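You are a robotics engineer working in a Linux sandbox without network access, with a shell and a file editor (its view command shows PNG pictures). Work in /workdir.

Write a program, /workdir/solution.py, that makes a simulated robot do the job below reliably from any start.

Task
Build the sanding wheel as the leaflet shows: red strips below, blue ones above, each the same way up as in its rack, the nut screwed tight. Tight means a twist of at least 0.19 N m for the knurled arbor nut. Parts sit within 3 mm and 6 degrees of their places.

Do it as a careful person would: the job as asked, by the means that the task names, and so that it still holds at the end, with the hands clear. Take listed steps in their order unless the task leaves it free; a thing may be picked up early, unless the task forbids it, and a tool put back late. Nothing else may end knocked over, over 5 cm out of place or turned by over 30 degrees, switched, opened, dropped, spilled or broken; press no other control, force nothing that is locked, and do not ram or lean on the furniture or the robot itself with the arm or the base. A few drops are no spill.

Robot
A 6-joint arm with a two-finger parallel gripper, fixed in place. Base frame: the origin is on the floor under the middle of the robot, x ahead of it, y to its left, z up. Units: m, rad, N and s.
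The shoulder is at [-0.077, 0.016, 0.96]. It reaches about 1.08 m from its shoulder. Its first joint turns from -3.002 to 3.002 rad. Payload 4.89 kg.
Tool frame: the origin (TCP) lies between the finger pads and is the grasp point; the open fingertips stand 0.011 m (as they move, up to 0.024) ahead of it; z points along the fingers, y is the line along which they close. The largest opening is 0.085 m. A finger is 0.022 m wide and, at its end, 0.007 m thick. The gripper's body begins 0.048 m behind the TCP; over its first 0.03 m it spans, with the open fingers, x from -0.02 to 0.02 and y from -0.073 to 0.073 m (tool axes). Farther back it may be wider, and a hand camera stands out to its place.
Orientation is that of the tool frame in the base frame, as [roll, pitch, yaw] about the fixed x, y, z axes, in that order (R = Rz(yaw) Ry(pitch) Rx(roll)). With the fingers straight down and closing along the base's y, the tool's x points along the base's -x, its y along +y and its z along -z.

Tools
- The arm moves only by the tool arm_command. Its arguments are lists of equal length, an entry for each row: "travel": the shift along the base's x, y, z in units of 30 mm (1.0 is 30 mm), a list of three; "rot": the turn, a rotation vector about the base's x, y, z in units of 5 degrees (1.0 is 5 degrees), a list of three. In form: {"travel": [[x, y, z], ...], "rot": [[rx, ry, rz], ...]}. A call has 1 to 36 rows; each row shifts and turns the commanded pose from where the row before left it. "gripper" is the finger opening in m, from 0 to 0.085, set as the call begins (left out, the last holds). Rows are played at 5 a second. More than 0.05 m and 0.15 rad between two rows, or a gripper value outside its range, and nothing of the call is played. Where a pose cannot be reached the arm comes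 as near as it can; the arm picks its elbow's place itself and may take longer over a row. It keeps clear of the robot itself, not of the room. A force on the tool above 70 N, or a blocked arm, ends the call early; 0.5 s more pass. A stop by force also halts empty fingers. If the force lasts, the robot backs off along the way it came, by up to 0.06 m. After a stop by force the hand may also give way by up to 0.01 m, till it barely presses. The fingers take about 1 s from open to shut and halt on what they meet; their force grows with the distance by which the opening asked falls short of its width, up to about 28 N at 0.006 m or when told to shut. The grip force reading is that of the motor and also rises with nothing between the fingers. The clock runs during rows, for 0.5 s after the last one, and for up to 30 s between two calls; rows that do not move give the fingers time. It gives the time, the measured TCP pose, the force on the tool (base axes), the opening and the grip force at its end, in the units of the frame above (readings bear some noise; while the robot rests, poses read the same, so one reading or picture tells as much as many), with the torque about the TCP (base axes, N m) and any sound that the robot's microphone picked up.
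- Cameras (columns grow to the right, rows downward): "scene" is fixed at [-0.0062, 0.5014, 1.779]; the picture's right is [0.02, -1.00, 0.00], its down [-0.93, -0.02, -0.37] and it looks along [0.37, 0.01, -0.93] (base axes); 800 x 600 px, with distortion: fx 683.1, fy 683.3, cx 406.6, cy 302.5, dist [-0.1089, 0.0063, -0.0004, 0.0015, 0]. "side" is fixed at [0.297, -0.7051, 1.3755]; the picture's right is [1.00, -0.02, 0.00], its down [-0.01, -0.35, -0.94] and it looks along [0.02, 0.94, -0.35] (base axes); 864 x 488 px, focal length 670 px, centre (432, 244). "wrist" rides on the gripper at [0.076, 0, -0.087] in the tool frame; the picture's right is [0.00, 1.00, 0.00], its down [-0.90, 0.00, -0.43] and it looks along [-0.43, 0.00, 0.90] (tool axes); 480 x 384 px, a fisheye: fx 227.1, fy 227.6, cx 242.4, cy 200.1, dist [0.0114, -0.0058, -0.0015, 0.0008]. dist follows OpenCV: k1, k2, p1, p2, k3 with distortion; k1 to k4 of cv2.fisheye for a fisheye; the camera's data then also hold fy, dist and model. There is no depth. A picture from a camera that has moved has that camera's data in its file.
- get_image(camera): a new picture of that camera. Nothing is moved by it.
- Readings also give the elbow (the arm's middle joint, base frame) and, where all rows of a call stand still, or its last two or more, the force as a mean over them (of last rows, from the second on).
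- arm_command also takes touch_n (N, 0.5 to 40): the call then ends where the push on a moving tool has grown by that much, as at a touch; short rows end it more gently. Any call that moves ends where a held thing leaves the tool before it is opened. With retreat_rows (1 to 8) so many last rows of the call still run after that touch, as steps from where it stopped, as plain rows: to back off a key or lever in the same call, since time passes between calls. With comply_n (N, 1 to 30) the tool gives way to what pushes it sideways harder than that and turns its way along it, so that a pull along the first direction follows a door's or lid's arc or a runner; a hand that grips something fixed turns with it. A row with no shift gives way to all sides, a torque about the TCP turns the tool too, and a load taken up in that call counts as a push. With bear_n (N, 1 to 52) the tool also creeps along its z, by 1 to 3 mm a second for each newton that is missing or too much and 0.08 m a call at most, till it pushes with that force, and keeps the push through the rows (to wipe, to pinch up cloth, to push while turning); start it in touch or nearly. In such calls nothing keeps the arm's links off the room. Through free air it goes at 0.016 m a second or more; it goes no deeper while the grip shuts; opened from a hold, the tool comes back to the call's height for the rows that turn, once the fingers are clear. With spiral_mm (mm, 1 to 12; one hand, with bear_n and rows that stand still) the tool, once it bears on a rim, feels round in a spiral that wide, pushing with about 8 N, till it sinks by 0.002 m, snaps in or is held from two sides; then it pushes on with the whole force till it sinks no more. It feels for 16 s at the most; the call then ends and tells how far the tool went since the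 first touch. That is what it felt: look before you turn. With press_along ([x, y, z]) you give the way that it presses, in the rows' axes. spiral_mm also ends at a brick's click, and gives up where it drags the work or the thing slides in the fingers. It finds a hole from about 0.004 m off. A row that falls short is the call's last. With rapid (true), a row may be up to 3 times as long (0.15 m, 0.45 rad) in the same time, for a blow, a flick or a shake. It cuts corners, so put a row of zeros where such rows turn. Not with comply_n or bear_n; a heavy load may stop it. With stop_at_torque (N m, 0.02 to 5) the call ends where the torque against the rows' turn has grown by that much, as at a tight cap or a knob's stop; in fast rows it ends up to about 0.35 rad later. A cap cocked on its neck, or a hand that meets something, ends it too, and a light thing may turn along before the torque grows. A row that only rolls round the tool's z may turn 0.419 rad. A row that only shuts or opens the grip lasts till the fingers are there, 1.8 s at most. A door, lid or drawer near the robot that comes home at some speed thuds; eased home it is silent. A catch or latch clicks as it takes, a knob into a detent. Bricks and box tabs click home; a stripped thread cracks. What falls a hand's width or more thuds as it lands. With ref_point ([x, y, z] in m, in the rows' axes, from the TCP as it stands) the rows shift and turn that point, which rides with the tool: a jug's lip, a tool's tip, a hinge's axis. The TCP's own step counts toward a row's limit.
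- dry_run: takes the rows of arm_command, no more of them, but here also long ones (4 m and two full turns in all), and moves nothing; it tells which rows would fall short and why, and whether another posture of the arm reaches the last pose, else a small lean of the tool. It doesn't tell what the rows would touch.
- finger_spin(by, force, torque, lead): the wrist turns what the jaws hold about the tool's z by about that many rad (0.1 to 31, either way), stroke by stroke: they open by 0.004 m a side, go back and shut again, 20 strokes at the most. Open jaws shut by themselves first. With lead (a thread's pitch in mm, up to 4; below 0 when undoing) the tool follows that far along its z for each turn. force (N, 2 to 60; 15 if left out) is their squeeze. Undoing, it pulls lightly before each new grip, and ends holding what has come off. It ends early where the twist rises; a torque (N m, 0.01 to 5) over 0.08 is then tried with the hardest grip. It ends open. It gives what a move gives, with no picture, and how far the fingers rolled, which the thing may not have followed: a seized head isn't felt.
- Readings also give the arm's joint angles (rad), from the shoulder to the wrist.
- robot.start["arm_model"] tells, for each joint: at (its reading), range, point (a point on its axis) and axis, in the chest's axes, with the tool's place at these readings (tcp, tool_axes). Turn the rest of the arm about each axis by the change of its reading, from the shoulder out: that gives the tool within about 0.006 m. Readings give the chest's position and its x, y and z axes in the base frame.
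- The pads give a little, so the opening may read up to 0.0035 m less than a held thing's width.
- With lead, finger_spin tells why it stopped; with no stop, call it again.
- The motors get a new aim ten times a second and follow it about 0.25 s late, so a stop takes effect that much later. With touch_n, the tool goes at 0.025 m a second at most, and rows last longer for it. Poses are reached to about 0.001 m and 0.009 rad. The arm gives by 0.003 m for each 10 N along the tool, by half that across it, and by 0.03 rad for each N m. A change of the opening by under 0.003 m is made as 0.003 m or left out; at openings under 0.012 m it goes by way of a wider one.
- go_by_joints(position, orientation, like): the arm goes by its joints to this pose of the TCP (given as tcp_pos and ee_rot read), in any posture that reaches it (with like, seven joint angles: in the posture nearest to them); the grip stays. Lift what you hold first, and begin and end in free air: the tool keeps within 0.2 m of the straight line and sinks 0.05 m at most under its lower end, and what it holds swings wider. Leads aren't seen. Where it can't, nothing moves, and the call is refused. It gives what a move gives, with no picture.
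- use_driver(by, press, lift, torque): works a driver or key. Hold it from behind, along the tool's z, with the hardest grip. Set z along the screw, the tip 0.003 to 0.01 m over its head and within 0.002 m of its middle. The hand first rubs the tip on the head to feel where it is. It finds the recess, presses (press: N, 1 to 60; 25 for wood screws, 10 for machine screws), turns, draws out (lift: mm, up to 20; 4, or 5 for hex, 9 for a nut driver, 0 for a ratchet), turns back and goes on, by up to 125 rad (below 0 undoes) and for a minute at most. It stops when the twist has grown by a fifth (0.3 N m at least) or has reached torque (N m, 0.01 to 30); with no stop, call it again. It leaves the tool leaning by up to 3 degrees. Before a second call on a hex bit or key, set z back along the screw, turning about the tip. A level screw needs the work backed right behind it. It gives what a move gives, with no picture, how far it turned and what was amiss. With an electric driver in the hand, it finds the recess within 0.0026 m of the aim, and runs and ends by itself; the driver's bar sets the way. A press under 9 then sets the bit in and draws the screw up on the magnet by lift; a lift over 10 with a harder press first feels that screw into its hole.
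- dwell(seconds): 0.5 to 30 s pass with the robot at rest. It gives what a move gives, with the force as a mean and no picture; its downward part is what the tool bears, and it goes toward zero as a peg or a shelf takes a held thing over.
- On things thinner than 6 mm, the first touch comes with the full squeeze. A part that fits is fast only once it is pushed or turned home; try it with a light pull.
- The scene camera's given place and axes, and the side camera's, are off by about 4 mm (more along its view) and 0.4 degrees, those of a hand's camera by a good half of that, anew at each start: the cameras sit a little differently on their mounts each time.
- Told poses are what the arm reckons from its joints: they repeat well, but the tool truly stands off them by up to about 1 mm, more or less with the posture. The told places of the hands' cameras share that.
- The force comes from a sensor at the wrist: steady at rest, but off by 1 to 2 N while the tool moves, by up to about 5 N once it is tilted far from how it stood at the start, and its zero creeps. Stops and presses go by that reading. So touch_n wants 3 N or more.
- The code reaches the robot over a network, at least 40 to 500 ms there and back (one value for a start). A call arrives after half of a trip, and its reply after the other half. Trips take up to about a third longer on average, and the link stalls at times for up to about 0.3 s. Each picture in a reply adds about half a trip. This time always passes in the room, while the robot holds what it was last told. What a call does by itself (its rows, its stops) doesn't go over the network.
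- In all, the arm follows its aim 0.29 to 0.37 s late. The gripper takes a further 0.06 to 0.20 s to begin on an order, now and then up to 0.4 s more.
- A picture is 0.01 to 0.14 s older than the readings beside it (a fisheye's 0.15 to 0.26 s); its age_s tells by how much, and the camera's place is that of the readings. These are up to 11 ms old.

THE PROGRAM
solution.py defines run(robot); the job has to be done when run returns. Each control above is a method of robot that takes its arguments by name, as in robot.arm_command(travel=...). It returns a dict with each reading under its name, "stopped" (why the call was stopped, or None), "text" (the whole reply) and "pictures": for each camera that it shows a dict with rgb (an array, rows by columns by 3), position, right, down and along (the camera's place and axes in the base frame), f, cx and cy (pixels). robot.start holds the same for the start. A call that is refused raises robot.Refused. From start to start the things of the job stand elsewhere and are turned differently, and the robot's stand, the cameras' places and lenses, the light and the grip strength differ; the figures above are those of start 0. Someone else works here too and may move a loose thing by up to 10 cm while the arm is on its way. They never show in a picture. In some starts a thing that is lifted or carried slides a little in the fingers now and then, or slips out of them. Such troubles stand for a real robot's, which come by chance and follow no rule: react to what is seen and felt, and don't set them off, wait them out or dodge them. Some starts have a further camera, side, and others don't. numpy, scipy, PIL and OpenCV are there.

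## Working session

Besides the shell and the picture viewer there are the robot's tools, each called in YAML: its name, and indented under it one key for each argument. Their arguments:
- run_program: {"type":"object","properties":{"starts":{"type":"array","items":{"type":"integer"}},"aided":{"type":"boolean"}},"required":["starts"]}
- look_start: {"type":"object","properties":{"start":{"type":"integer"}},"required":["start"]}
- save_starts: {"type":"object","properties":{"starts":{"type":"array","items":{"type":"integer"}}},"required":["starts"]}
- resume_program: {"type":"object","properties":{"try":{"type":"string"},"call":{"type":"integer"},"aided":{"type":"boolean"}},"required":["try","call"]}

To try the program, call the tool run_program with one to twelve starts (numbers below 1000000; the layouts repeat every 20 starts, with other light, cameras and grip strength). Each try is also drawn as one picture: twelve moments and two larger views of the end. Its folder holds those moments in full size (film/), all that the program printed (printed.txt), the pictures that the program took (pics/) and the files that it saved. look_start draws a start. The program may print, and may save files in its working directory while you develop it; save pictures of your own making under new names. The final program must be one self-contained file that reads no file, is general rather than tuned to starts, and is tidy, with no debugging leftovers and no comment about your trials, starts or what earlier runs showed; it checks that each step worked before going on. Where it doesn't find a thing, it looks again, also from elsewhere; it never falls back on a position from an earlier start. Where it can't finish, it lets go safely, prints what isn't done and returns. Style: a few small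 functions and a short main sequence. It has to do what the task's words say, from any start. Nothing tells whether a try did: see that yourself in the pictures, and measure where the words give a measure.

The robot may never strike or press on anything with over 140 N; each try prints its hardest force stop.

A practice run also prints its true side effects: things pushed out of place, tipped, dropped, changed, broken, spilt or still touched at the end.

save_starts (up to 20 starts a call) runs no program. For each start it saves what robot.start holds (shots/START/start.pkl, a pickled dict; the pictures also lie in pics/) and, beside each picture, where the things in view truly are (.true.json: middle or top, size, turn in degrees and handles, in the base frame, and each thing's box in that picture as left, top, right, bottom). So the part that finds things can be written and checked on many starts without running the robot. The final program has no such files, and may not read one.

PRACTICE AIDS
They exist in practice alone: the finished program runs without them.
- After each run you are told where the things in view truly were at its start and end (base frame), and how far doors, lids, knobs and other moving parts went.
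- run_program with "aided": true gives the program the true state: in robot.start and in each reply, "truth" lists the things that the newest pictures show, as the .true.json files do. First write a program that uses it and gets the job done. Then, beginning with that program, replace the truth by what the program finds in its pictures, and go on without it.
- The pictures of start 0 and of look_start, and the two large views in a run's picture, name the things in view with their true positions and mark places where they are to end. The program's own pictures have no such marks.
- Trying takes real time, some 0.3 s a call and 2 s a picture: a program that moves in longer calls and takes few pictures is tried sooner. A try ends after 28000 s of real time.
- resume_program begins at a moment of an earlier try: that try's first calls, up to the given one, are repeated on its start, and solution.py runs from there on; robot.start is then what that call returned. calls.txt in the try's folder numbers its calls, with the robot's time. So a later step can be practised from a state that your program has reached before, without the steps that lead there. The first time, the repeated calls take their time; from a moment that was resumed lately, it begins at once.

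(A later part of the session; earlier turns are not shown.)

View /workdir/runs/002_start10/pics/000_scene.png

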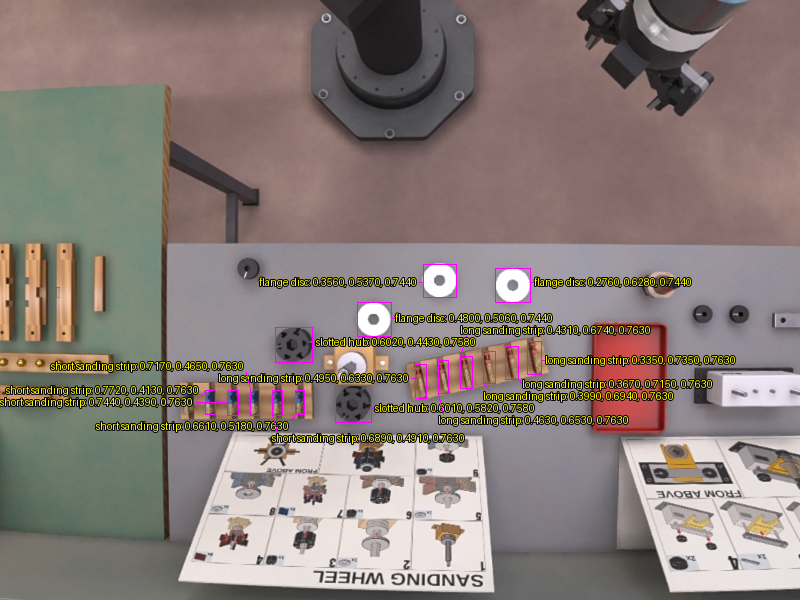

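```bash
cd /workdir; python3 -c "
import cv2,numpy as np
im=cv2.imread('shots/19/pics/000_scene.png')
cv2.imwrite('v/a.png',cv2.resize(im[60:270,255:595],None,fx=5,fy=5,interpolation=cv2.INTER_LANCZOS4))
"; python3 -c "
import scipy,cv2,numpy,PIL; print(scipy.__version__,cv2.__version__,numpy.__version__)
try:
    import matplotlib; print('mpl')
except Exception as e: print(e)
"; which gcc cc
```

```text
1.16.1 4.12.0 2.3.5
No module named 'matplotlib'which: no gcc in (/usr/local/sbin:/usr/local/bin:/usr/sbin:/usr/bin:/sbin:/bin)
which: no cc in (/usr/local/sbin:/usr/local/bin:/usr/sbin:/usr/bin:/sbin:/bin)
```

View /workdir/v/a.png

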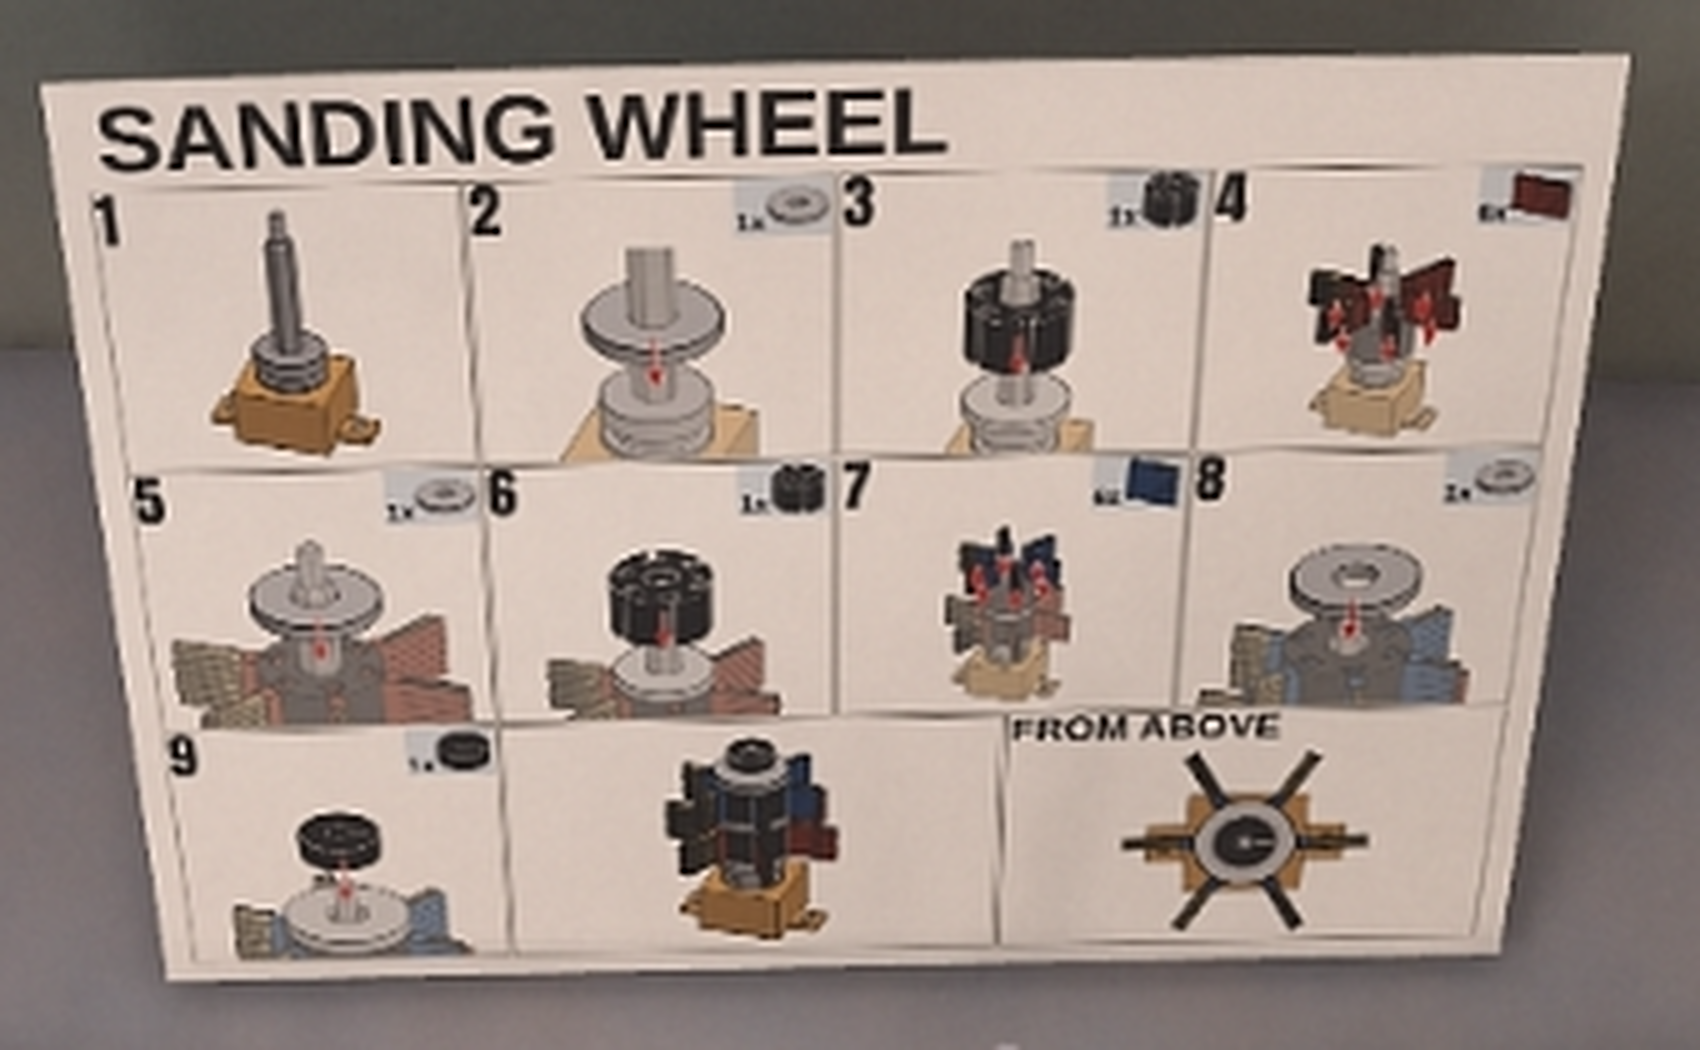

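```bash
cd /workdir; cat > truth.py <<'E'
import json,pickle,numpy as np
def truth(i):
    T={}
    for c in ['scene','wrist','side']:
        for t in json.load(open(f'shots/{i}/pics/000_{c}.true.json'))['things']:
            T[(t['name'],tuple(t['centre']))]=t
    return list(T.values())
def start(i): return pickle.load(open(f'shots/{i}/start.pkl','rb'))
E
python3 -c "
from truth import *
for i in range(20):
    T=truth(i)
    s=f'{i}: '
    for n in ['long','short']:
        L=[t for t in T if t['name'].startswith(n)]
        s+=f'{n}{len(L)} {L[0][\"centre\"][:2]}..{L[-1][\"centre\"][:2]} y{set(t[\"yaw\"] for t in L)} '
    s+=' hubs '+str([(t['centre'][:2],t['yaw']) for t in T if 'hub' in t['name']])+' discs'+str([(t['centre'][:2]) for t in T if 'disc' in t['name']])
    print(s)
"
cat > solution.py <<'E'
import numpy as np, pickle, time
from scipy.spatial.transform import Rotation as Rot
def R_of(r): return Rot.from_euler('xyz', r['ee_rot']).as_matrix()
def down(yaw, tilt=0.0):
    # tool x along heading yaw
    x=np.array([np.cos(yaw),np.sin(yaw),0]); z=np.array([0,0,-1.]); y=np.cross(z,x)
    return np.column_stack([x,y,z])@Rot.from_rotvec([0,tilt,0]).as_matrix()
def run(robot):
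    S={'p':np.array(robot.start['tcp_pos']),'R':R_of(robot.start)}
    log=[]
    def go(p,R,**k):
        d=np.array(p)-S['p']; w=Rot.from_matrix(R@S['R'].T).as_rotvec()
        n=int(max(1,np.ceil(np.linalg.norm(d)/0.04),np.ceil(np.linalg.norm(w)/0.14)))
        t0=time.time()
        r=robot.arm_command(travel=[(d/n/0.03).tolist()]*n+[[0,0,0]]*2,rot=[(w/n/np.radians(5)).tolist()]*n+[[0,0,0]]*2,**k)
        S['p']=np.array(p);S['R']=R
        print(np.round(p,4),'->',r['tcp_pos'],r['ee_rot'],r['t'],list(r.get('pictures',{})),round(time.time()-t0,2))
        return r
    def snap(tag):
        t0=time.time()
        r=robot.get_image(camera='wrist')
        log.append((tag,r)); 
        return r
    A=np.array([0.452,0.512])
    y0=np.radians(225)
    r=go([*A,1.10],down(y0)); print(r['text']); print(r.keys()); r=snap('high'); print(r['text'], r.keys()); print(r.get('truth'))
    go([*A,1.0],down(y0)); snap('a1')
    go([*A,0.96],down(y0)); snap('a2')
    go([*A,0.96],down(y0-1.2)); snap('a3')
    go([*A,0.96],down(y0+1.2)); snap('a4')
    go([*A,1.0],down(y0))
    for tag,P,z in [('red',[0.33,0.675],0.81),('disc',[0.318,0.532],0.79),('hub',[0.462,0.24],0.81),('nut',[0.48,0.37],0.80),('blue',[0.573,0.404],0.81)]:
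        go([*S['p'][:2],0.98],down(y0))
        go([*P,0.98],down(y0))
        go([*P,z],down(y0)); snap(tag)
        if tag in('red','blue'):
            go([*P,z],down(y0+1.2)); snap(tag+'2')
    go([*S['p'][:2],1.05],down(y0))
    pickle.dump(log,open('log.pkl','wb'))
E
```

```text
0: long6 [0.276, 0.728]..[0.41, 0.594] y{45.0} short5 [0.521, 0.459]..[0.625, 0.349] y{43.0}  hubs [([0.112, 0.631], -23.0), ([0.462, 0.24], -13.0)] discs[[0.249, 0.616], [0.318, 0.532], [0.37, 0.449]]
1: long6 [0.393, 0.692]..[0.526, 0.557] y{45.0} short5 [0.642, 0.452]..[0.746, 0.341] y{43.0}  hubs [([0.448, 0.378], 66.0), ([0.642, 0.186], -160.0)] discs[[0.41, 0.545], [0.417, 0.797], [0.599, 0.347]]
2: long6 [0.347, 0.728]..[0.481, 0.594] y{45.0} short5 [0.598, 0.468]..[0.703, 0.358] y{44.0}  hubs [([0.383, 0.441], 132.0), ([0.407, 0.538], -41.0)] discs[[0.281, 0.607], [0.487, 0.4], [0.645, 0.294]]
3: long6 [0.316, 0.697]..[0.451, 0.564] y{45.0} short5 [0.564, 0.426]..[0.684, 0.333] y{52.0}  hubs [([0.446, 0.371], -14.0), ([0.38, 0.499], 99.0)] discs[[0.279, 0.443], [0.187, 0.63], [0.525, 0.246]]
4: long6 [0.236, 0.679]..[0.377, 0.552] y{48.0} short5 [0.538, 0.396]..[0.645, 0.289] y{45.0}  hubs [([0.529, 0.137], 45.0), ([0.444, 0.314], 168.0)] discs[[0.188, 0.578], [0.321, 0.434], [0.613, 0.207]]
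5: long6 [0.263, 0.587]..[0.404, 0.46] y{48.0} short5 [0.536, 0.31]..[0.62, 0.183] y{33.0}  hubs [([0.375, 0.229], 99.0), ([0.462, 0.191], 141.0)] discs[[0.226, 0.34], [0.327, 0.376], [0.396, 0.325]]
6: long6 [0.254, 0.596]..[0.405, 0.482] y{53.0} short5 [0.542, 0.344]..[0.623, 0.215] y{32.0}  hubs [([0.407, 0.351], -149.0), ([0.305, 0.409], -115.0)] discs[[0.209, 0.439], [0.166, 0.54], [0.569, 0.124]]
7: long6 [0.251, 0.678]..[0.387, 0.545] y{46.0} short5 [0.5, 0.347]..[0.623, 0.259] y{54.0}  hubs [([0.212, 0.458], 42.0), ([0.476, 0.232], -53.0)] discs[[0.154, 0.584], [0.28, 0.395], [0.481, 0.483]]
8: long6 [0.341, 0.811]..[0.477, 0.679] y{46.0} short5 [0.569, 0.497]..[0.679, 0.392] y{47.0}  hubs [([0.263, 0.636], -96.0), ([0.39, 0.531], 3.0)] discs[[0.314, 0.719], [0.493, 0.429], [0.601, 0.293]]
9: long6 [0.322, 0.737]..[0.469, 0.617] y{51.0} short5 [0.583, 0.439]..[0.682, 0.324] y{41.0}  hubs [([0.362, 0.545], -62.0), ([0.246, 0.509], 104.0)] discs[[0.266, 0.619], [0.534, 0.341], [0.588, 0.252]]
10: long6 [0.335, 0.735]..[0.495, 0.633] y{57.0} short5 [0.661, 0.518]..[0.772, 0.413] y{46.0}  hubs [([0.601, 0.582], 133.0), ([0.602, 0.443], 143.0)] discs[[0.356, 0.537], [0.276, 0.628], [0.48, 0.506]]
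11: long6 [0.211, 0.652]..[0.349, 0.521] y{46.0} short5 [0.502, 0.431]..[0.61, 0.324] y{45.0}  hubs [([0.177, 0.51], 125.0), ([0.436, 0.259], -29.0)] discs[[0.273, 0.405], [0.074, 0.631], [0.516, 0.295]]
12: long6 [0.227, 0.721]..[0.333, 0.563] y{34.0} short5 [0.478, 0.459]..[0.586, 0.352] y{45.0}  hubs [([0.204, 0.498], 77.0), ([0.351, 0.342], 111.0)] discs[[0.115, 0.63], [0.294, 0.426], [0.473, 0.232]]
13: long6 [0.205, 0.728]..[0.34, 0.594] y{45.0} short5 [0.467, 0.467]..[0.574, 0.359] y{45.0}  hubs [([0.245, 0.535], -127.0), ([0.363, 0.37], -133.0)] discs[[0.18, 0.611], [0.112, 0.682], [0.459, 0.281]]
14: long6 [0.315, 0.721]..[0.4, 0.552] y{27.0} short5 [0.565, 0.504]..[0.674, 0.398] y{46.0}  hubs [([0.137, 0.701], 21.0), ([0.513, 0.412], 134.0)] discs[[0.249, 0.561], [0.407, 0.434], [0.605, 0.344]]
15: long6 [0.263, 0.801]..[0.399, 0.668] y{46.0} short5 [0.538, 0.538]..[0.645, 0.43] y{45.0}  hubs [([0.138, 0.717], 84.0), ([0.473, 0.484], -140.0)] discs[[0.263, 0.552], [0.291, 0.655], [0.516, 0.316]]
16: long6 [0.334, 0.825]..[0.475, 0.698] y{48.0} short5 [0.572, 0.591]..[0.674, 0.478] y{42.0}  hubs [([0.345, 0.588], -136.0), ([0.57, 0.44], 63.0)] discs[[0.232, 0.803], [0.287, 0.632], [0.487, 0.496]]
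17: long6 [0.243, 0.724]..[0.39, 0.604] y{51.0} short5 [0.548, 0.465]..[0.647, 0.35] y{41.0}  hubs [([0.43, 0.777], -74.0), ([0.464, 0.283], -151.0)] discs[[0.234, 0.612], [0.271, 0.489], [0.536, 0.228]]
18: long6 [0.588, 0.396]..[0.635, 0.212] y{14.0} short5 [0.66, 0.0]..[0.66, -0.152] y{0.0}  hubs [([0.572, -0.05], 32.0), ([0.451, 0.071], 44.0)] discs[[0.563, 0.133], [0.475, 0.265], [0.47, -0.03]]
19: long6 [0.231, 0.746]..[0.354, 0.601] y{40.0} short5 [0.515, 0.459]..[0.633, 0.363] y{51.0}  hubs [([0.175, 0.553], 48.0), ([0.447, 0.369], 139.0)] discs[[0.122, 0.645], [0.32, 0.522], [0.491, 0.302]]
```

```bash
cd /workdir; cat > geo.py <<'E'
import numpy as np, cv2
def rays(p,uv):
    uv=np.asarray(uv,float).reshape(-1,1,2)
    K=np.array([[p['f'],0,p['cx']],[0,p.get('fy',p['f']),p['cy']],[0,0,1]])
    if p.get('model')=='fisheye': n=cv2.fisheye.undistortPoints(uv,K,np.array(p['dist']))
    else: n=cv2.undistortPoints(uv,K,np.array(p.get('dist',[0,0,0,0,0.])))
    n=n.reshape(-1,2)
    d=n[:,:1]*p['right']+n[:,1:]*p['down']+p['along']
    return d/np.linalg.norm(d,axis=1,keepdims=True)
def onplane(p,uv,z):
    d=rays(p,uv); return p['position']+d*((z-p['position'][2])/d[:,2:])
def tri(obs):
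    A=np.zeros((3,3));b=np.zeros(3)
    for p,uv in obs:
        d=rays(p,uv)[0];M=np.eye(3)-np.outer(d,d);A+=M;b+=M@p['position']
    return np.linalg.solve(A,b)
E
python3 -c "
from truth import *; from geo import *
d=start(0)['pictures']
print('tip',tri([(d['scene'],[180+705/3,665/3]),(d['side'],[370+512/4,150+370/4])]))
print('collar',tri([(d['scene'],[180+704/3,778/3]),(d['side'],[370+505/4,150+597/4])]))
print('nut',tri([(d['scene'],[180+947/3,765/3]),(d['side'],[370+595/4,150+820/4])]))
print('hub',tri([(d['scene'],[180+1192/3,775/3]),(d['side'],[370+610/4,150+942/4])]))
print('leaf top R',tri([(d['scene'],[180+718/3,-5/3]),(d['side'],[370+1237/4,150+217/4])]))
print('leaf top L',tri([(d['scene'],[180+27/3,472/3]),(d['side'],[370+547/4,150+63/4])]))
print('leaf bot R',tri([(d['scene'],[180+888/3,468/3]),(d['side'],[370+1018/4,150+810/4])]))
print('leaf bot L',onplane(d['scene'],[180+332/3,917/3],0.74))
"
```

```text
tip [0.45084509 0.49715711 0.92905329]
collar [0.45031801 0.49635861 0.80895574]
nut [0.48022532 0.36243618 0.76119845]
hub [0.4672343  0.23205489 0.78005135]
leaf top R [0.79210702 0.49592658 1.00521947]
leaf top L [0.5044069  0.80496467 1.00419256]
leaf bot R [0.68206441 0.38923021 0.7483972 ]
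leaf bot L [[0.3957206  0.69810853 0.74      ]]
```

```bash
cd /workdir; sed -i 's/A=np.array(\[0.452,0.512\])/A=np.array([0.448,0.502])/; s/go(\[\*A,0.96\]/go([*A,0.955]/' solution.py
```

```text
(no output)
```

run_program:
  starts: [0]
  aided: true

```text
start 0: the program ran to its end; ended at 61 s after 36 calls; force stops 0; side effects: none; picture: runs/003_start0/film.png
truly, at the start (base frame, m): flange disc middle [0.249, 0.616, 0.744], turned 27.0 degrees; flange disc middle [0.318, 0.532, 0.744], turned 100.0 degrees; flange disc middle [0.37, 0.449, 0.744], turned -15.0 degrees; slotted hub middle [0.112, 0.631, 0.758], turned -23.0 degrees; long sanding strip middle [0.276, 0.728, 0.763], turned 45.0 degrees; long sanding strip middle [0.303, 0.702, 0.763], turned 45.0 degrees; long sanding strip middle [0.33, 0.675, 0.763], turned 45.0 degrees; long sanding strip middle [0.356, 0.648, 0.763], turned 45.0 degrees; long sanding strip middle [0.383, 0.621, 0.763], turned 45.0 degrees; long sanding strip middle [0.41, 0.594, 0.763], turned 45.0 degrees; slotted hub middle [0.462, 0.24, 0.758], turned -13.0 degrees; short sanding strip middle [0.521, 0.459, 0.763], turned 43.0 degrees; short sanding strip middle [0.547, 0.431, 0.763], turned 43.0 degrees; short sanding strip middle [0.573, 0.404, 0.763], turned 43.0 degrees; short sanding strip middle [0.599, 0.376, 0.763], turned 43.0 degrees; short sanding strip middle [0.625, 0.349, 0.763], turned 43.0 degrees
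truly, at the end (base frame, m): flange disc middle [0.249, 0.616, 0.744], turned 27.0 degrees; flange disc middle [0.318, 0.532, 0.744], turned 100.0 degrees; flange disc middle [0.37, 0.449, 0.744], turned -15.0 degrees; slotted hub middle [0.112, 0.631, 0.758], turned -23.0 degrees; long sanding strip middle [0.276, 0.728, 0.763], turned 45.0 degrees; long sanding strip middle [0.303, 0.702, 0.763], turned 45.0 degrees; long sanding strip middle [0.33, 0.675, 0.763], turned 45.0 degrees; long sanding strip middle [0.356, 0.648, 0.763], turned 45.0 degrees; long sanding strip middle [0.383, 0.621, 0.763], turned 45.0 degrees; long sanding strip middle [0.41, 0.594, 0.763], turned 45.0 degrees; slotted hub middle [0.542, 0.191, 0.758], turned -12.0 degrees; short sanding strip middle [0.521, 0.459, 0.763], turned 43.0 degrees; short sanding strip middle [0.547, 0.431, 0.763], turned 43.0 degrees; short sanding strip middle [0.573, 0.404, 0.763], turned 43.0 degrees; short sanding strip middle [0.599, 0.376, 0.763], turned 43.0 degrees; short sanding strip middle [0.625, 0.349, 0.763], turned 43.0 degrees
'short sanding strip', 'centre': [0.547, 0.431, 0.763], 'size': [0.036, 0.008, 0.035], 'yaw': 43.0, 'tilt': 1, 'foot_top_z': [0.746, 0.781]}, {'name': 'short sanding strip', 'centre': [0.573, 0.404, 0.763], 'size': [0.036, 0.008, 0.035], 'yaw': 43.0, 'tilt': 1, 'foot_top_z': [0.746, 0.781]}, {'name': 'short sanding strip', 'centre': [0.599, 0.376, 0.763], 'size': [0.036, 0.008, 0.035], 'yaw': 43.0, 'tilt': 1, 'foot_top_z': [0.746, 0.781]}, {'name': 'short sanding strip', 'centre': [0.625, 0.349, 0.763], 'size': [0.036, 0.008, 0.035], 'yaw': 43.0, 'tilt': 1, 'foot_top_z': [0.746, 0.781]}]
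[0.448 0.502 1.   ] -> [0.4479, 0.5028, 1.0007] [-3.14, 0.0, -2.36] 5.5 [] 0.74
[0.448 0.502 0.955] -> [0.4477, 0.5028, 0.9553] [-3.14, 0.0, -2.36] 7.2 [] 0.68
[0.448 0.502 0.955] -> [0.4477, 0.5028, 0.9556] [-3.138, 0.002, 2.726] 10.3 [] 1.23
[0.448 0.502 0.955] -> [0.4474, 0.5027, 0.9555] [-3.14, 0.002, -1.157] 15.3 [] 1.96
[0.448 0.502 1.   ] -> [0.4481, 0.5028, 1.0006] [-3.14, 0.002, -2.351] 18.4 [] 1.26
[0.448 0.502 0.98 ] -> [0.448, 0.5025, 0.9805] [-3.14, 0.002, -2.351] 19.7 [] 0.72
[0.33  0.675 0.98 ] -> [0.3294, 0.6757, 0.9805] [-3.14, 0.002, -2.351] 22.1 [] 1.01
[0.33  0.675 0.81 ] -> [0.3294, 0.6754, 0.8104] [-3.14, 0.002, -2.351] 24.2 [] 0.95
[0.33  0.675 0.81 ] -> [0.3293, 0.6755, 0.8105] [3.141, 0.002, -1.154] 27.3 [] 1.12
[0.33  0.675 0.98 ] -> [0.3294, 0.6754, 0.9807] [-3.137, -0.002, -2.354] 30.5 [] 1.15
[0.318 0.532 0.98 ] -> [0.3172, 0.532, 0.9801] [-3.14, 0.002, -2.353] 32.4 [] 1.05
[0.318 0.532 0.79 ] -> [0.318, 0.5317, 0.7903] [-3.14, 0.002, -2.353] 34.5 [] 0.82
[0.318 0.532 0.98 ] -> [0.3173, 0.5323, 0.9806] [-3.14, 0.002, -2.353] 36.9 [] 0.83
[0.462 0.24  0.98 ] -> [0.4616, 0.2409, 0.9809] [-3.14, 0.002, -2.353] 39.8 [] 1.45
[0.462 0.24  0.81 ] -> [0.4616, 0.2411, 0.8105] [-3.14, 0.002, -2.353] 41.9 [] 1.21
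[0.462 0.24  0.98 ] -> [0.4611, 0.2407, 0.981] [-3.14, 0.002, -2.353] 44.3 [] 0.89
[0.48 0.37 0.98] -> [0.4796, 0.3708, 0.9807] [-3.14, 0.0, -2.353] 46.2 [] 0.85
[0.48 0.37 0.8 ] -> [0.4798, 0.3708, 0.8006] [-3.14, 0.002, -2.353] 48.3 [] 1.02
[0.48 0.37 0.98] -> [0.4792, 0.3706, 0.9802] [-3.14, 0.0, -2.353] 50.7 [] 0.96
[0.573 0.404 0.98 ] -> [0.5724, 0.4049, 0.9802] [-3.14, 0.0, -2.353] 52.4 [] 0.72
[0.573 0.404 0.81 ] -> [0.5728, 0.405, 0.8107] [-3.14, 0.002, -2.353] 54.5 [] 0.91
[0.573 0.404 0.81 ] -> [0.5729, 0.405, 0.8109] [3.141, 0.002, -1.155] 57.7 [] 1.18
[0.573 0.404 1.05 ] -> [0.5723, 0.4043, 1.0513] [-3.14, 0.002, -2.358] 60.8 [] 1.31
```

```bash
cd /workdir; ls runs/003_start0 runs/003_start0/pics; head -c 2500 runs/003_start0/printed.txt | cut -c1-400; head -5 runs/003_start0/calls.txt | cut -c1-300; python3 -c "
import pickle,cv2,numpy as np
L=pickle.load(open('runs/003_start0/log.pkl','rb'))
ims=[cv2.resize(r['pictures']['wrist']['rgb'][:,:,::-1],None,fx=1.3,fy=1.3) for t,r in L]
print([t for t,r in L])
cv2.imwrite('v/a.png',np.vstack([np.hstack(ims[i*3:i*3+3]) for i in range(4)]))
"
```

```text
runs/003_start0:
calls.txt
film
film.png
log.pkl
pics
printed.txt
solution.py

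runs/003_start0/pics:
000_scene.json
000_scene.png
000_side.json
000_side.png
000_wrist.json
000_wrist.png
002_wrist.json
002_wrist.png
005_wrist.json
005_wrist.png
007_wrist.json
007_wrist.png
009_wrist.json
009_wrist.png
012_wrist.json
012_wrist.png
019_wrist.json
019_wrist.png
021_wrist.json
021_wrist.png
026_wrist.json
026_wrist.png
032_wrist.json
032_wrist.png
037_wrist.json
037_wrist.png
042_wrist.json
042_wrist.png
044_wrist.json
044_wrist.png
[0.448 0.502 1.1  ] -> [0.4479, 0.5026, 1.1] [-3.14, 0.0, -2.36] 3.5 [] 1.34
t: 3.5
tcp_pos: [0.4479, 0.5026, 1.1]
ee_rot: [-3.14, 0.0, -2.36]
ft_force: [-1.1, -0.2, 0.2]
mean force: [-0.59, 0.0, 0.36]
moment: [0.03, -0.15, 0.0]
width: 0.0853
finger_force: 0.1
joint angles: [0.702, 0.309, 0.0, 1.319, 1.628, 1.573, -0.08]
elbow: [0.154, 0.0893, 1.365]
joints allow a turn about the tool's z of: [3.142, -2.967]
chest position: [-0.0, -0.0001, 0.9601]
chest axes: [[1.0, 0.0, 0.0], [0.0, 1.0, 0.0], [0.0, 0.0, 1.0]]
dict_keys(['stopped', 'text', 't', 'tcp_pos', 'ee_rot', 'ft_force', 'mean force', 'moment', 'width', 'finger_force', 'joint angles', 'elbow', "joints allow a turn about the tool's z of", 'chest position', 'chest axes', 'truth', 'pictures'])
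taken dict_keys(['stopped', 'text', 'taken', 'truth', 'pictures'])
[{'name': 'flange disc', 'centre': [0.249, 0.616, 0.744], 'size': [0.056, 0.056, 0.008], 'yaw': 27.0, 'tilt': 0, 'foot_top_z': [0.74, 0.748]}, {'name': 'flange disc', 'centre': [0.318, 0.532, 0.744], 'size': [0.056, 0.056, 0.008], 'yaw': 100.0, 'tilt': 0, 'foot_top_z': [0.74, 0.748]}, {'name': 'flange disc', 'centre': [0.37, 0.449, 0.744], 'size': [0.056, 0.056, 0.008], 'yaw': -15.0, 'tilt': 0, 'f
1 3.5 s arm_command
2 3.6 s get_image
3 5.5 s arm_command
4 5.6 s get_image
5 7.2 s arm_command
['high', 'a1', 'a2', 'a3', 'a4', 'red', 'red2', 'disc', 'hub', 'nut', 'blue', 'blue2']
```

View /workdir/v/a.png

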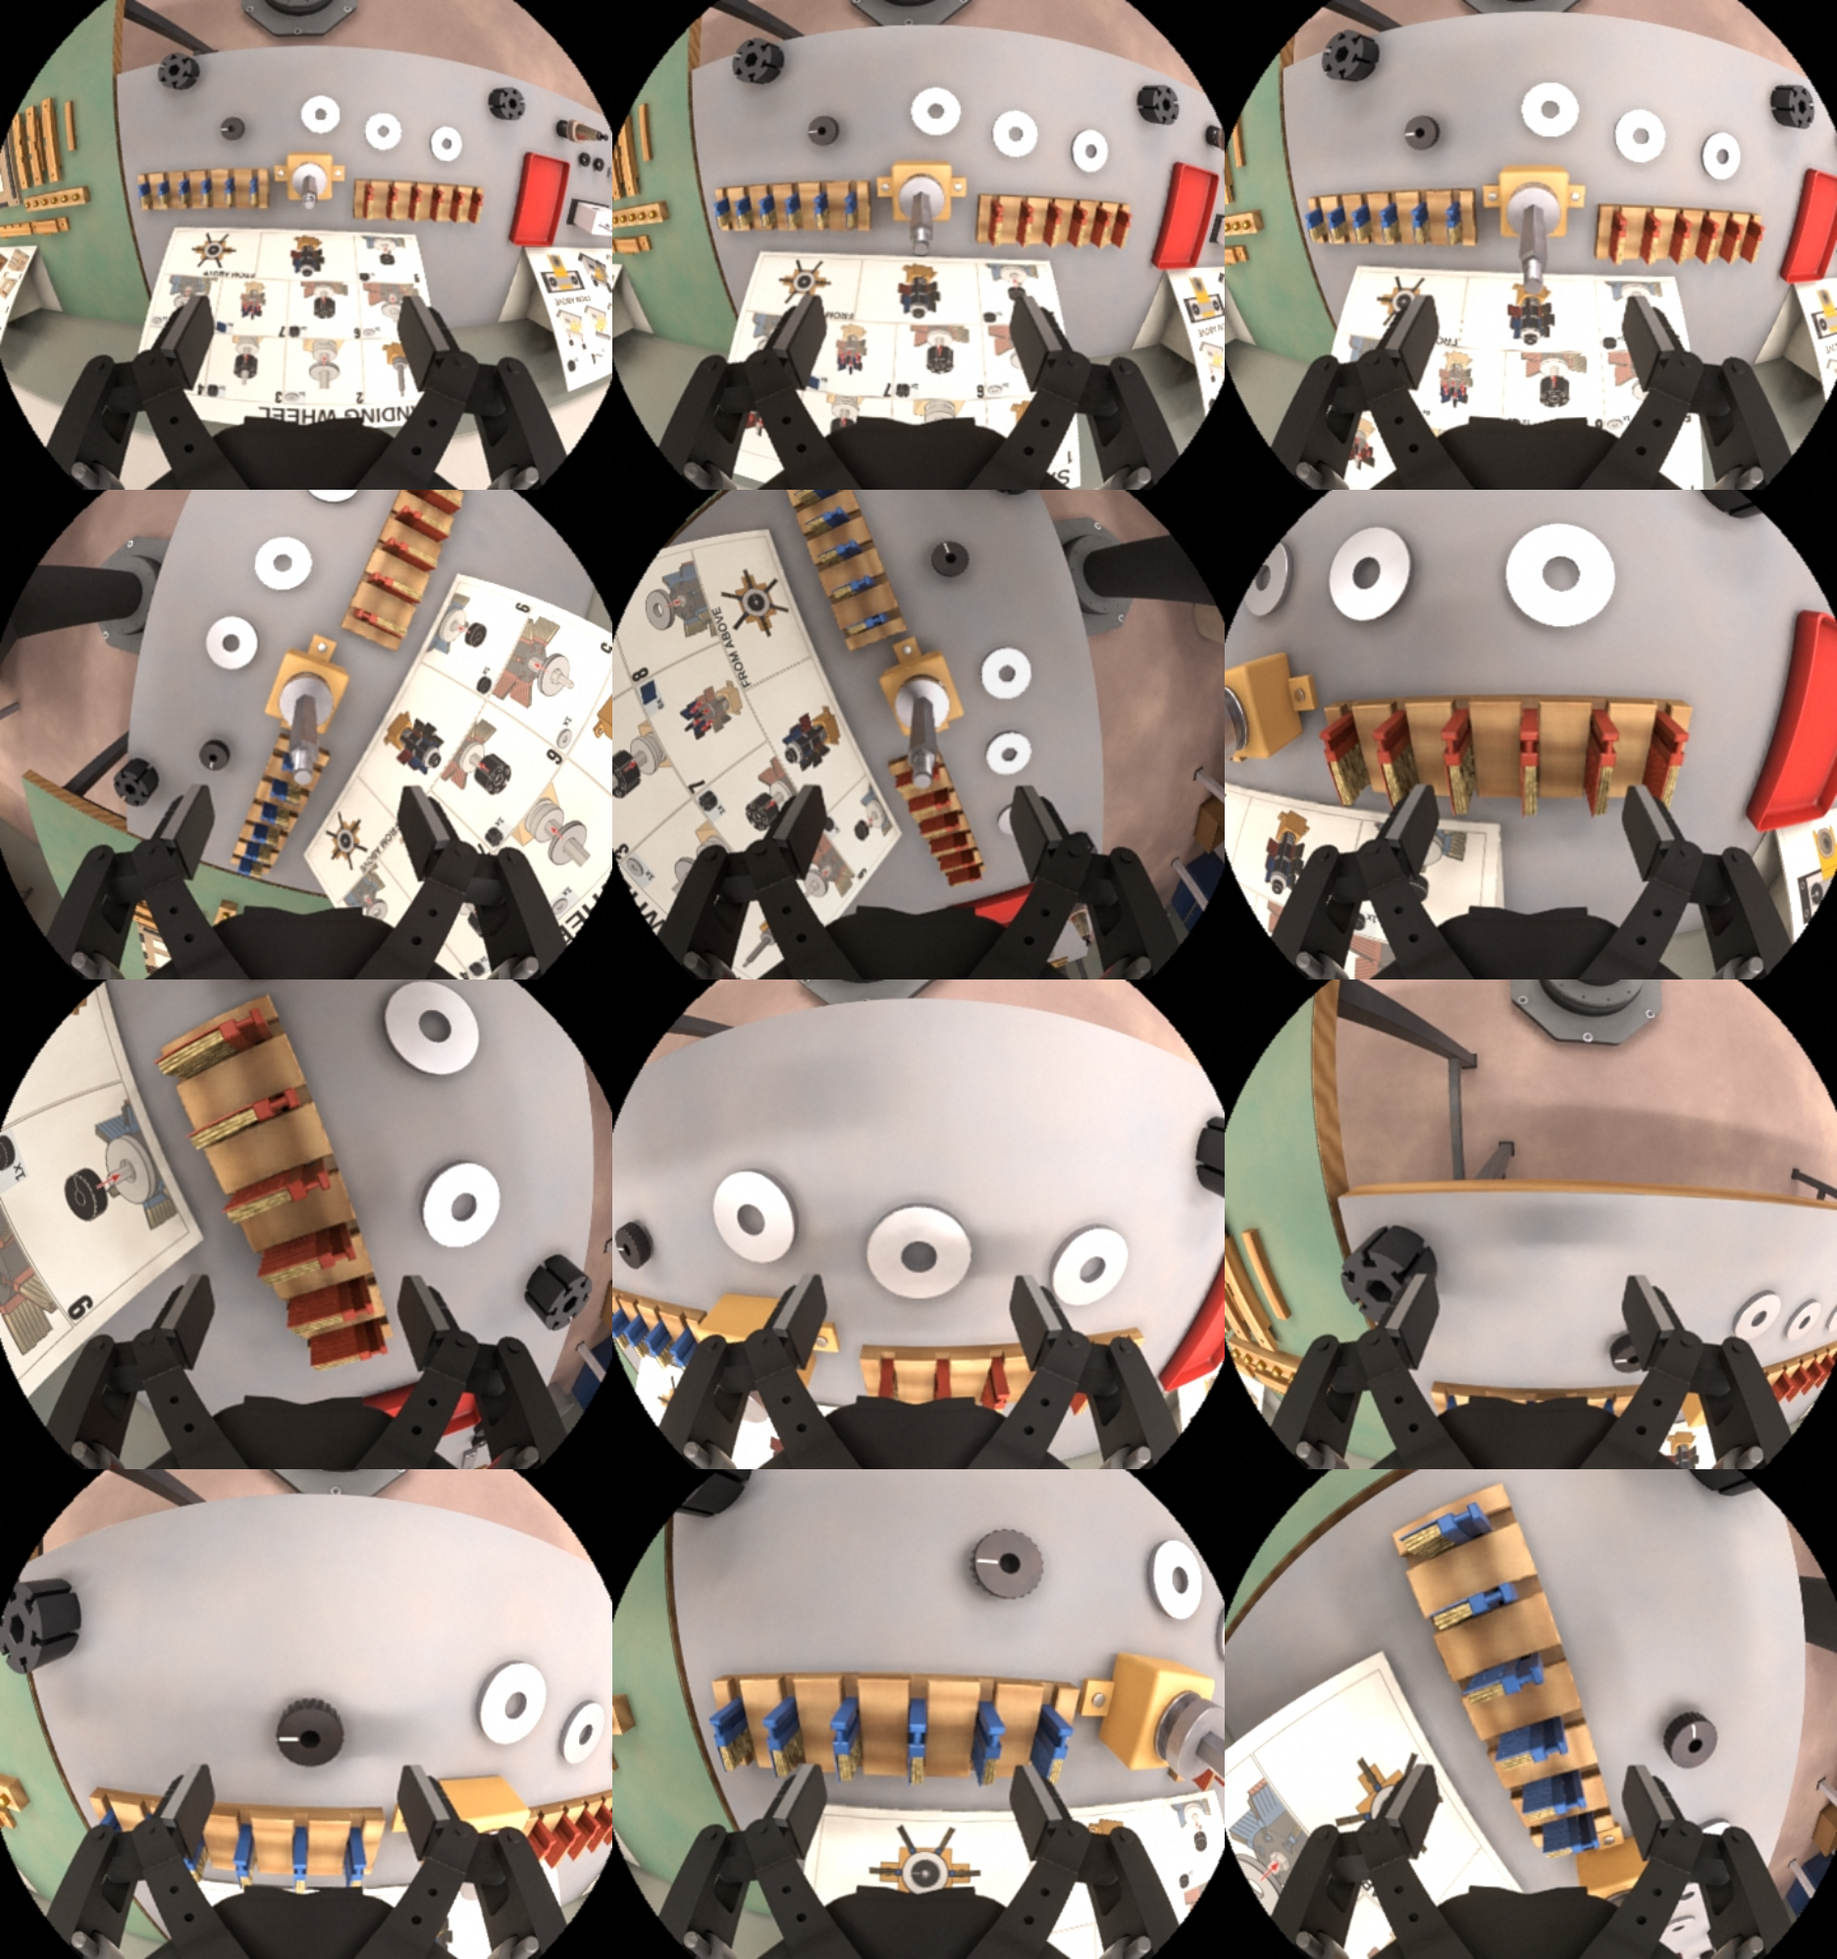

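```bash
cd /workdir; cat >> geo.py <<'E'
def project(p,P):
    P=np.asarray(P,float); d=P-p['position']
    x,y,z=d@p['right'],d@p['down'],d@p['along']
    k=p.get('dist',[0]*5)
    if p.get('model')=='fisheye':
        r=np.hypot(x,y)+1e-12; t=np.arctan2(r,z); t2=t*t
        s=t*(1+t2*(k[0]+t2*(k[1]+t2*(k[2]+t2*k[3]))))/r
        a,b=x*s,y*s
    else:
        x,y=x/z,y/z; r2=x*x+y*y; s=1+r2*(k[0]+r2*(k[1]+r2*k[4]))
        a=x*s+2*k[2]*x*y+k[3]*(r2+2*x*x); b=y*s+k[2]*(r2+2*y*y)+2*k[3]*x*y
    return np.stack([p['f']*a+p['cx'],p.get('fy',p['f'])*b+p['cy']],-1)
def ortho(p,c,z,half,res,ang=0,grid=None,gain=1):
    hx,hy=(half,half) if np.isscalar(half) else half
    gx=np.arange(-hx,hx+res/2,res);gy=np.arange(-hy,hy+res/2,res)
    u,v=np.meshgrid(gx,-gy); ca,sa=np.cos(ang),np.sin(ang)
    P=np.stack([c[0]+ca*u-sa*v,c[1]+sa*u+ca*v,np.full_like(u,z)],-1)
    m=project(p,P).astype(np.float32)
    im=cv2.remap(np.ascontiguousarray(p['rgb'][:,:,::-1]),m[...,0],m[...,1],cv2.INTER_CUBIC)
    im=np.clip(im*float(gain),0,255).astype(np.uint8)
    if grid:
        for g in np.arange(-int(hx/grid),int(hx/grid)+1)*grid:
            for h in np.arange(-int(hy/grid),int(hy/grid)+1)*grid:
                cv2.circle(im,(int(round((g+hx)/res)),int(round((h+hy)/res))),2 if abs(g)+abs(h)>1e-9 else 4,(0,255,0),-1)
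    return im
E
python3 -c "
import pickle,cv2,numpy as np
from geo import *
L=dict(pickle.load(open('runs/003_start0/log.pkl','rb')))
P={k:v['pictures']['wrist'] for k,v in L.items()}
a=np.radians(45)
r=[ortho(P['red'],[0.33,0.675],0.781,(0.035,0.015),0.0001,a,0.005),ortho(P['red2'],[0.33,0.675],0.781,(0.035,0.015),0.0001,a,0.005)]
r2=[ortho(P['red2'],[0.276,0.728],0.781,(0.035,0.015),0.0001,a,0.005),ortho(P['red2'],[0.383,0.621],0.781,(0.035,0.015),0.0001,a,0.005)]
a=np.radians(43)
b=[ortho(P['blue'],[0.573,0.404],0.781,(0.035,0.015),0.0001,a,0.005),ortho(P['blue2'],[0.625,0.349],0.781,(0.035,0.015),0.0001,a,0.005)]
cv2.imwrite('v/a.png',np.vstack([np.hstack(r),np.hstack(r2),np.hstack(b)]))
"
```

```text
(no output)
```

View /workdir/v/a.png

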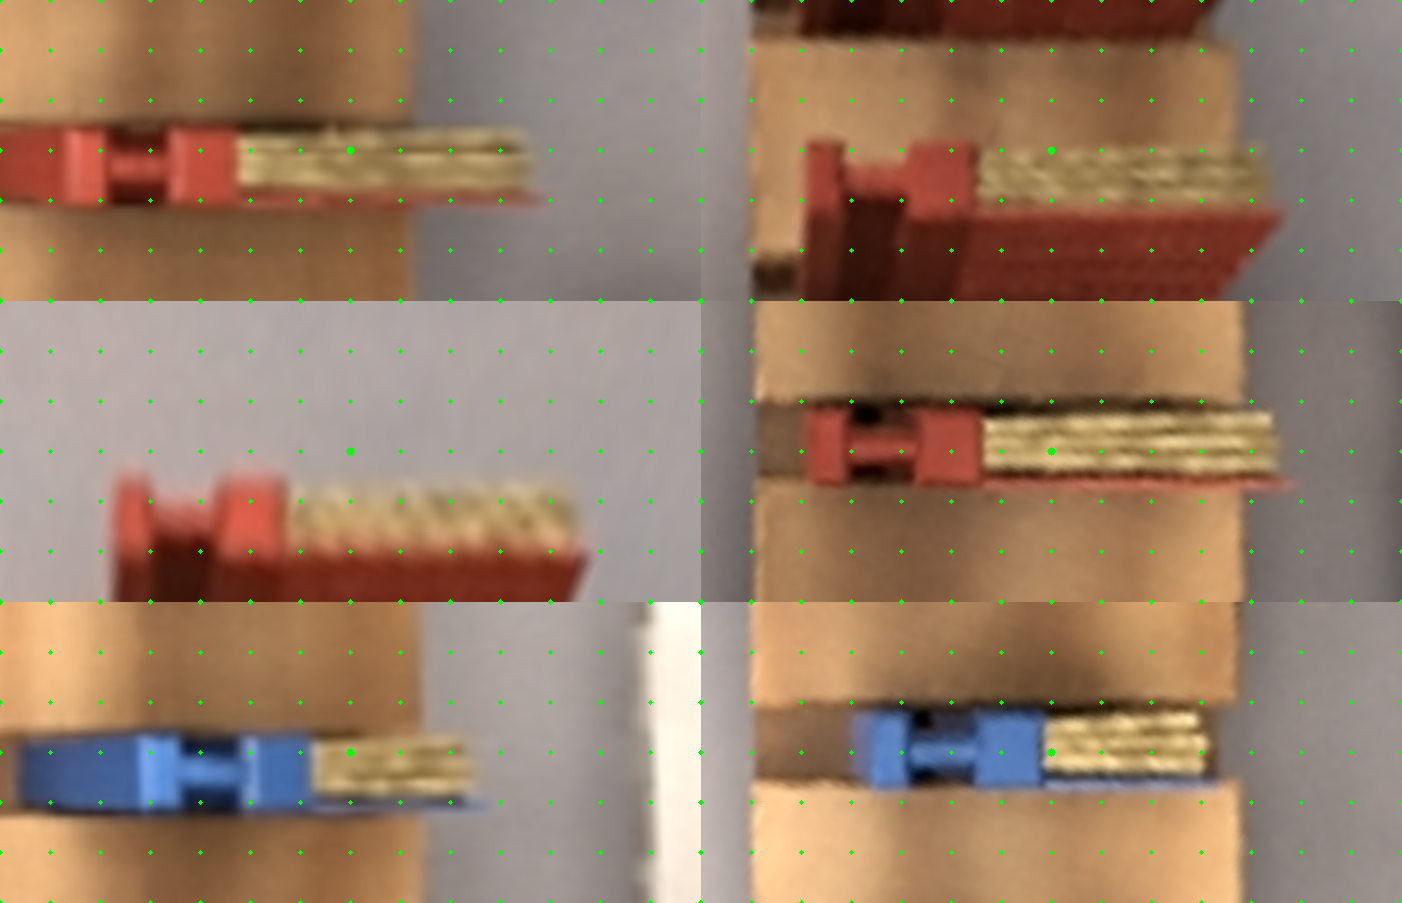

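```bash
cd /workdir; cat > devlib.py <<'E'
import numpy as np, pickle, time
from scipy.spatial.transform import Rotation as Rot
def R_of(r): return Rot.from_euler('xyz', r['ee_rot']).as_matrix()
def down(yaw, tilt=0.0):
    x=np.array([np.cos(yaw),np.sin(yaw),0]); z=np.array([0,0,-1.]); y=np.cross(z,x)
    return np.column_stack([x,y,z])@Rot.from_rotvec([0,tilt,0]).as_matrix()
D=np.radians
class Dev:
    def __init__(s,robot):
        s.robot=robot; s.r=robot.start; s.log=[]
    @property
    def p(s): return np.array(s.r['tcp_pos'])
    @property
    def R(s): return R_of(s.r)
    def rel(s,d,w=(0,0,0),step=0.04,still=2,show=False,**k):
        d=np.array(d,float);w=np.array(w,float)
        n=int(max(1,np.ceil(np.linalg.norm(d)/step),np.ceil(np.linalg.norm(w)/0.14)))
        s.r=s.robot.arm_command(travel=[(d/n/0.03).tolist()]*n+[[0,0,0]]*still,rot=[(w/n/np.radians(5)).tolist()]*n+[[0,0,0]]*still,**k)
        if show or s.r['stopped']: s.show()
        return s.r
    def show(s,tag=''):
        r=s.r; print(tag,r['t'],r['tcp_pos'],r['ee_rot'],'F',r.get('mean force',r['ft_force']),'M',r['moment'],'w',r['width'],r['finger_force'],r['stopped'] or '',r.get('sound',''))
    def go(s,p,R=None,fine=0,**k):
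        R=s.R if R is None else R
        for i in range(1+fine):
            s.rel(np.array(p)-s.p,Rot.from_matrix(R@s.R.T).as_rotvec(),**k)
        return s.r
    def grip(s,w,n=6):
        s.r=s.robot.arm_command(travel=[[0,0,0]]*n,rot=[[0,0,0]]*n,gripper=w); return s.r
    def snap(s,tag,cam='wrist'):
        r=s.robot.get_image(camera=cam); p=r['pictures'][cam]; p['tcp']=s.p; p['R']=s.R; p['truth']=r.get('truth'); p['width']=s.r['width']
        s.log.append((tag,p)); pickle.dump(s.log,open('log.pkl','wb')); return p
    def cam_at(s,c,R,**k):
        s.go(np.array(c)-R@[0.076,0,-0.087],R,**k)
E
cat > exp.py <<'E'
def run(robot):
    a=Dev(robot); A=np.array([0.448,0.502]); y0=D(225)
    a.go([0.35,0.4,1.05],down(y0)); a.snap('gs','side'); a.snap('gc','scene')
    a.go([0.112+0.05,0.631+0.05,0.98],down(y0)); p=a.snap('x')
    H=[t['centre'] for t in p['truth'] if 'hub' in t['name']]; H=min(H,key=lambda c:c[0]); print(H)
    a.cam_at([H[0],H[1],0.90],down(y0)); a.snap('hub1')
    a.cam_at([H[0],H[1],0.845],down(y0)); a.snap('hub2')
    a.cam_at([H[0],H[1],0.90],down(y0)); a.cam_at([H[0],H[1],0.90],down(D(290)))
    a.cam_at([H[0],H[1],0.845],down(D(290))); a.snap('hub3')
    a.go([*a.p[:2],0.98]); a.go([*A,0.98],down(y0))
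    for h in (225,165,105,165,225,285,345):
        a.go([*A,0.945],down(D(h))); a.snap(f'arb{h}')
    a.go([*A,0.98],down(D(315)))
    a.cam_at([*A,1.08],down(D(315))); a.cam_at([*A,0.975],down(D(315))); a.snap('arbtop')
    a.cam_at([*A,1.08],down(D(315)));
    a.go([0.40,0.45,1.0],down(D(225)))
    print('small moves')
    a.show()
    for d in [(0.0003,0,0)]*4+[(-0.0003,0,0)]*5+[(0,0.0005,0)]*3+[(0,-0.0005,0)]*4+[(0,0,-0.0005)]*3+[(0,0,0)]*2:
        a.rel(d); a.show(str(d))
    # strip
    c=np.array([0.33,0.675]); u=np.array([np.cos(D(45)),np.sin(D(45))])
    g=c+u*0.008
    a.go([*g,0.98],down(y0),gripper=0.024); a.go([*g,0.83],fine=1); a.snap('pre')
    a.go([*g,0.788],fine=1); a.snap('at'); a.show()
    a.grip(0.0); a.show('closed'); a.snap('closed'); a.snap('closed_s','side')
    a.rel([0,0,0.06],step=0.01,show=True); a.snap('lifted'); a.snap('lifted_s','side'); a.snap('lifted_c','scene')
    a.rel([0,0,-0.06],step=0.005,touch_n=5,show=True); a.grip(0.024); a.rel([0,0,0.2])
E
cat devlib.py exp.py > solution.py
```

```text
(no output)
```

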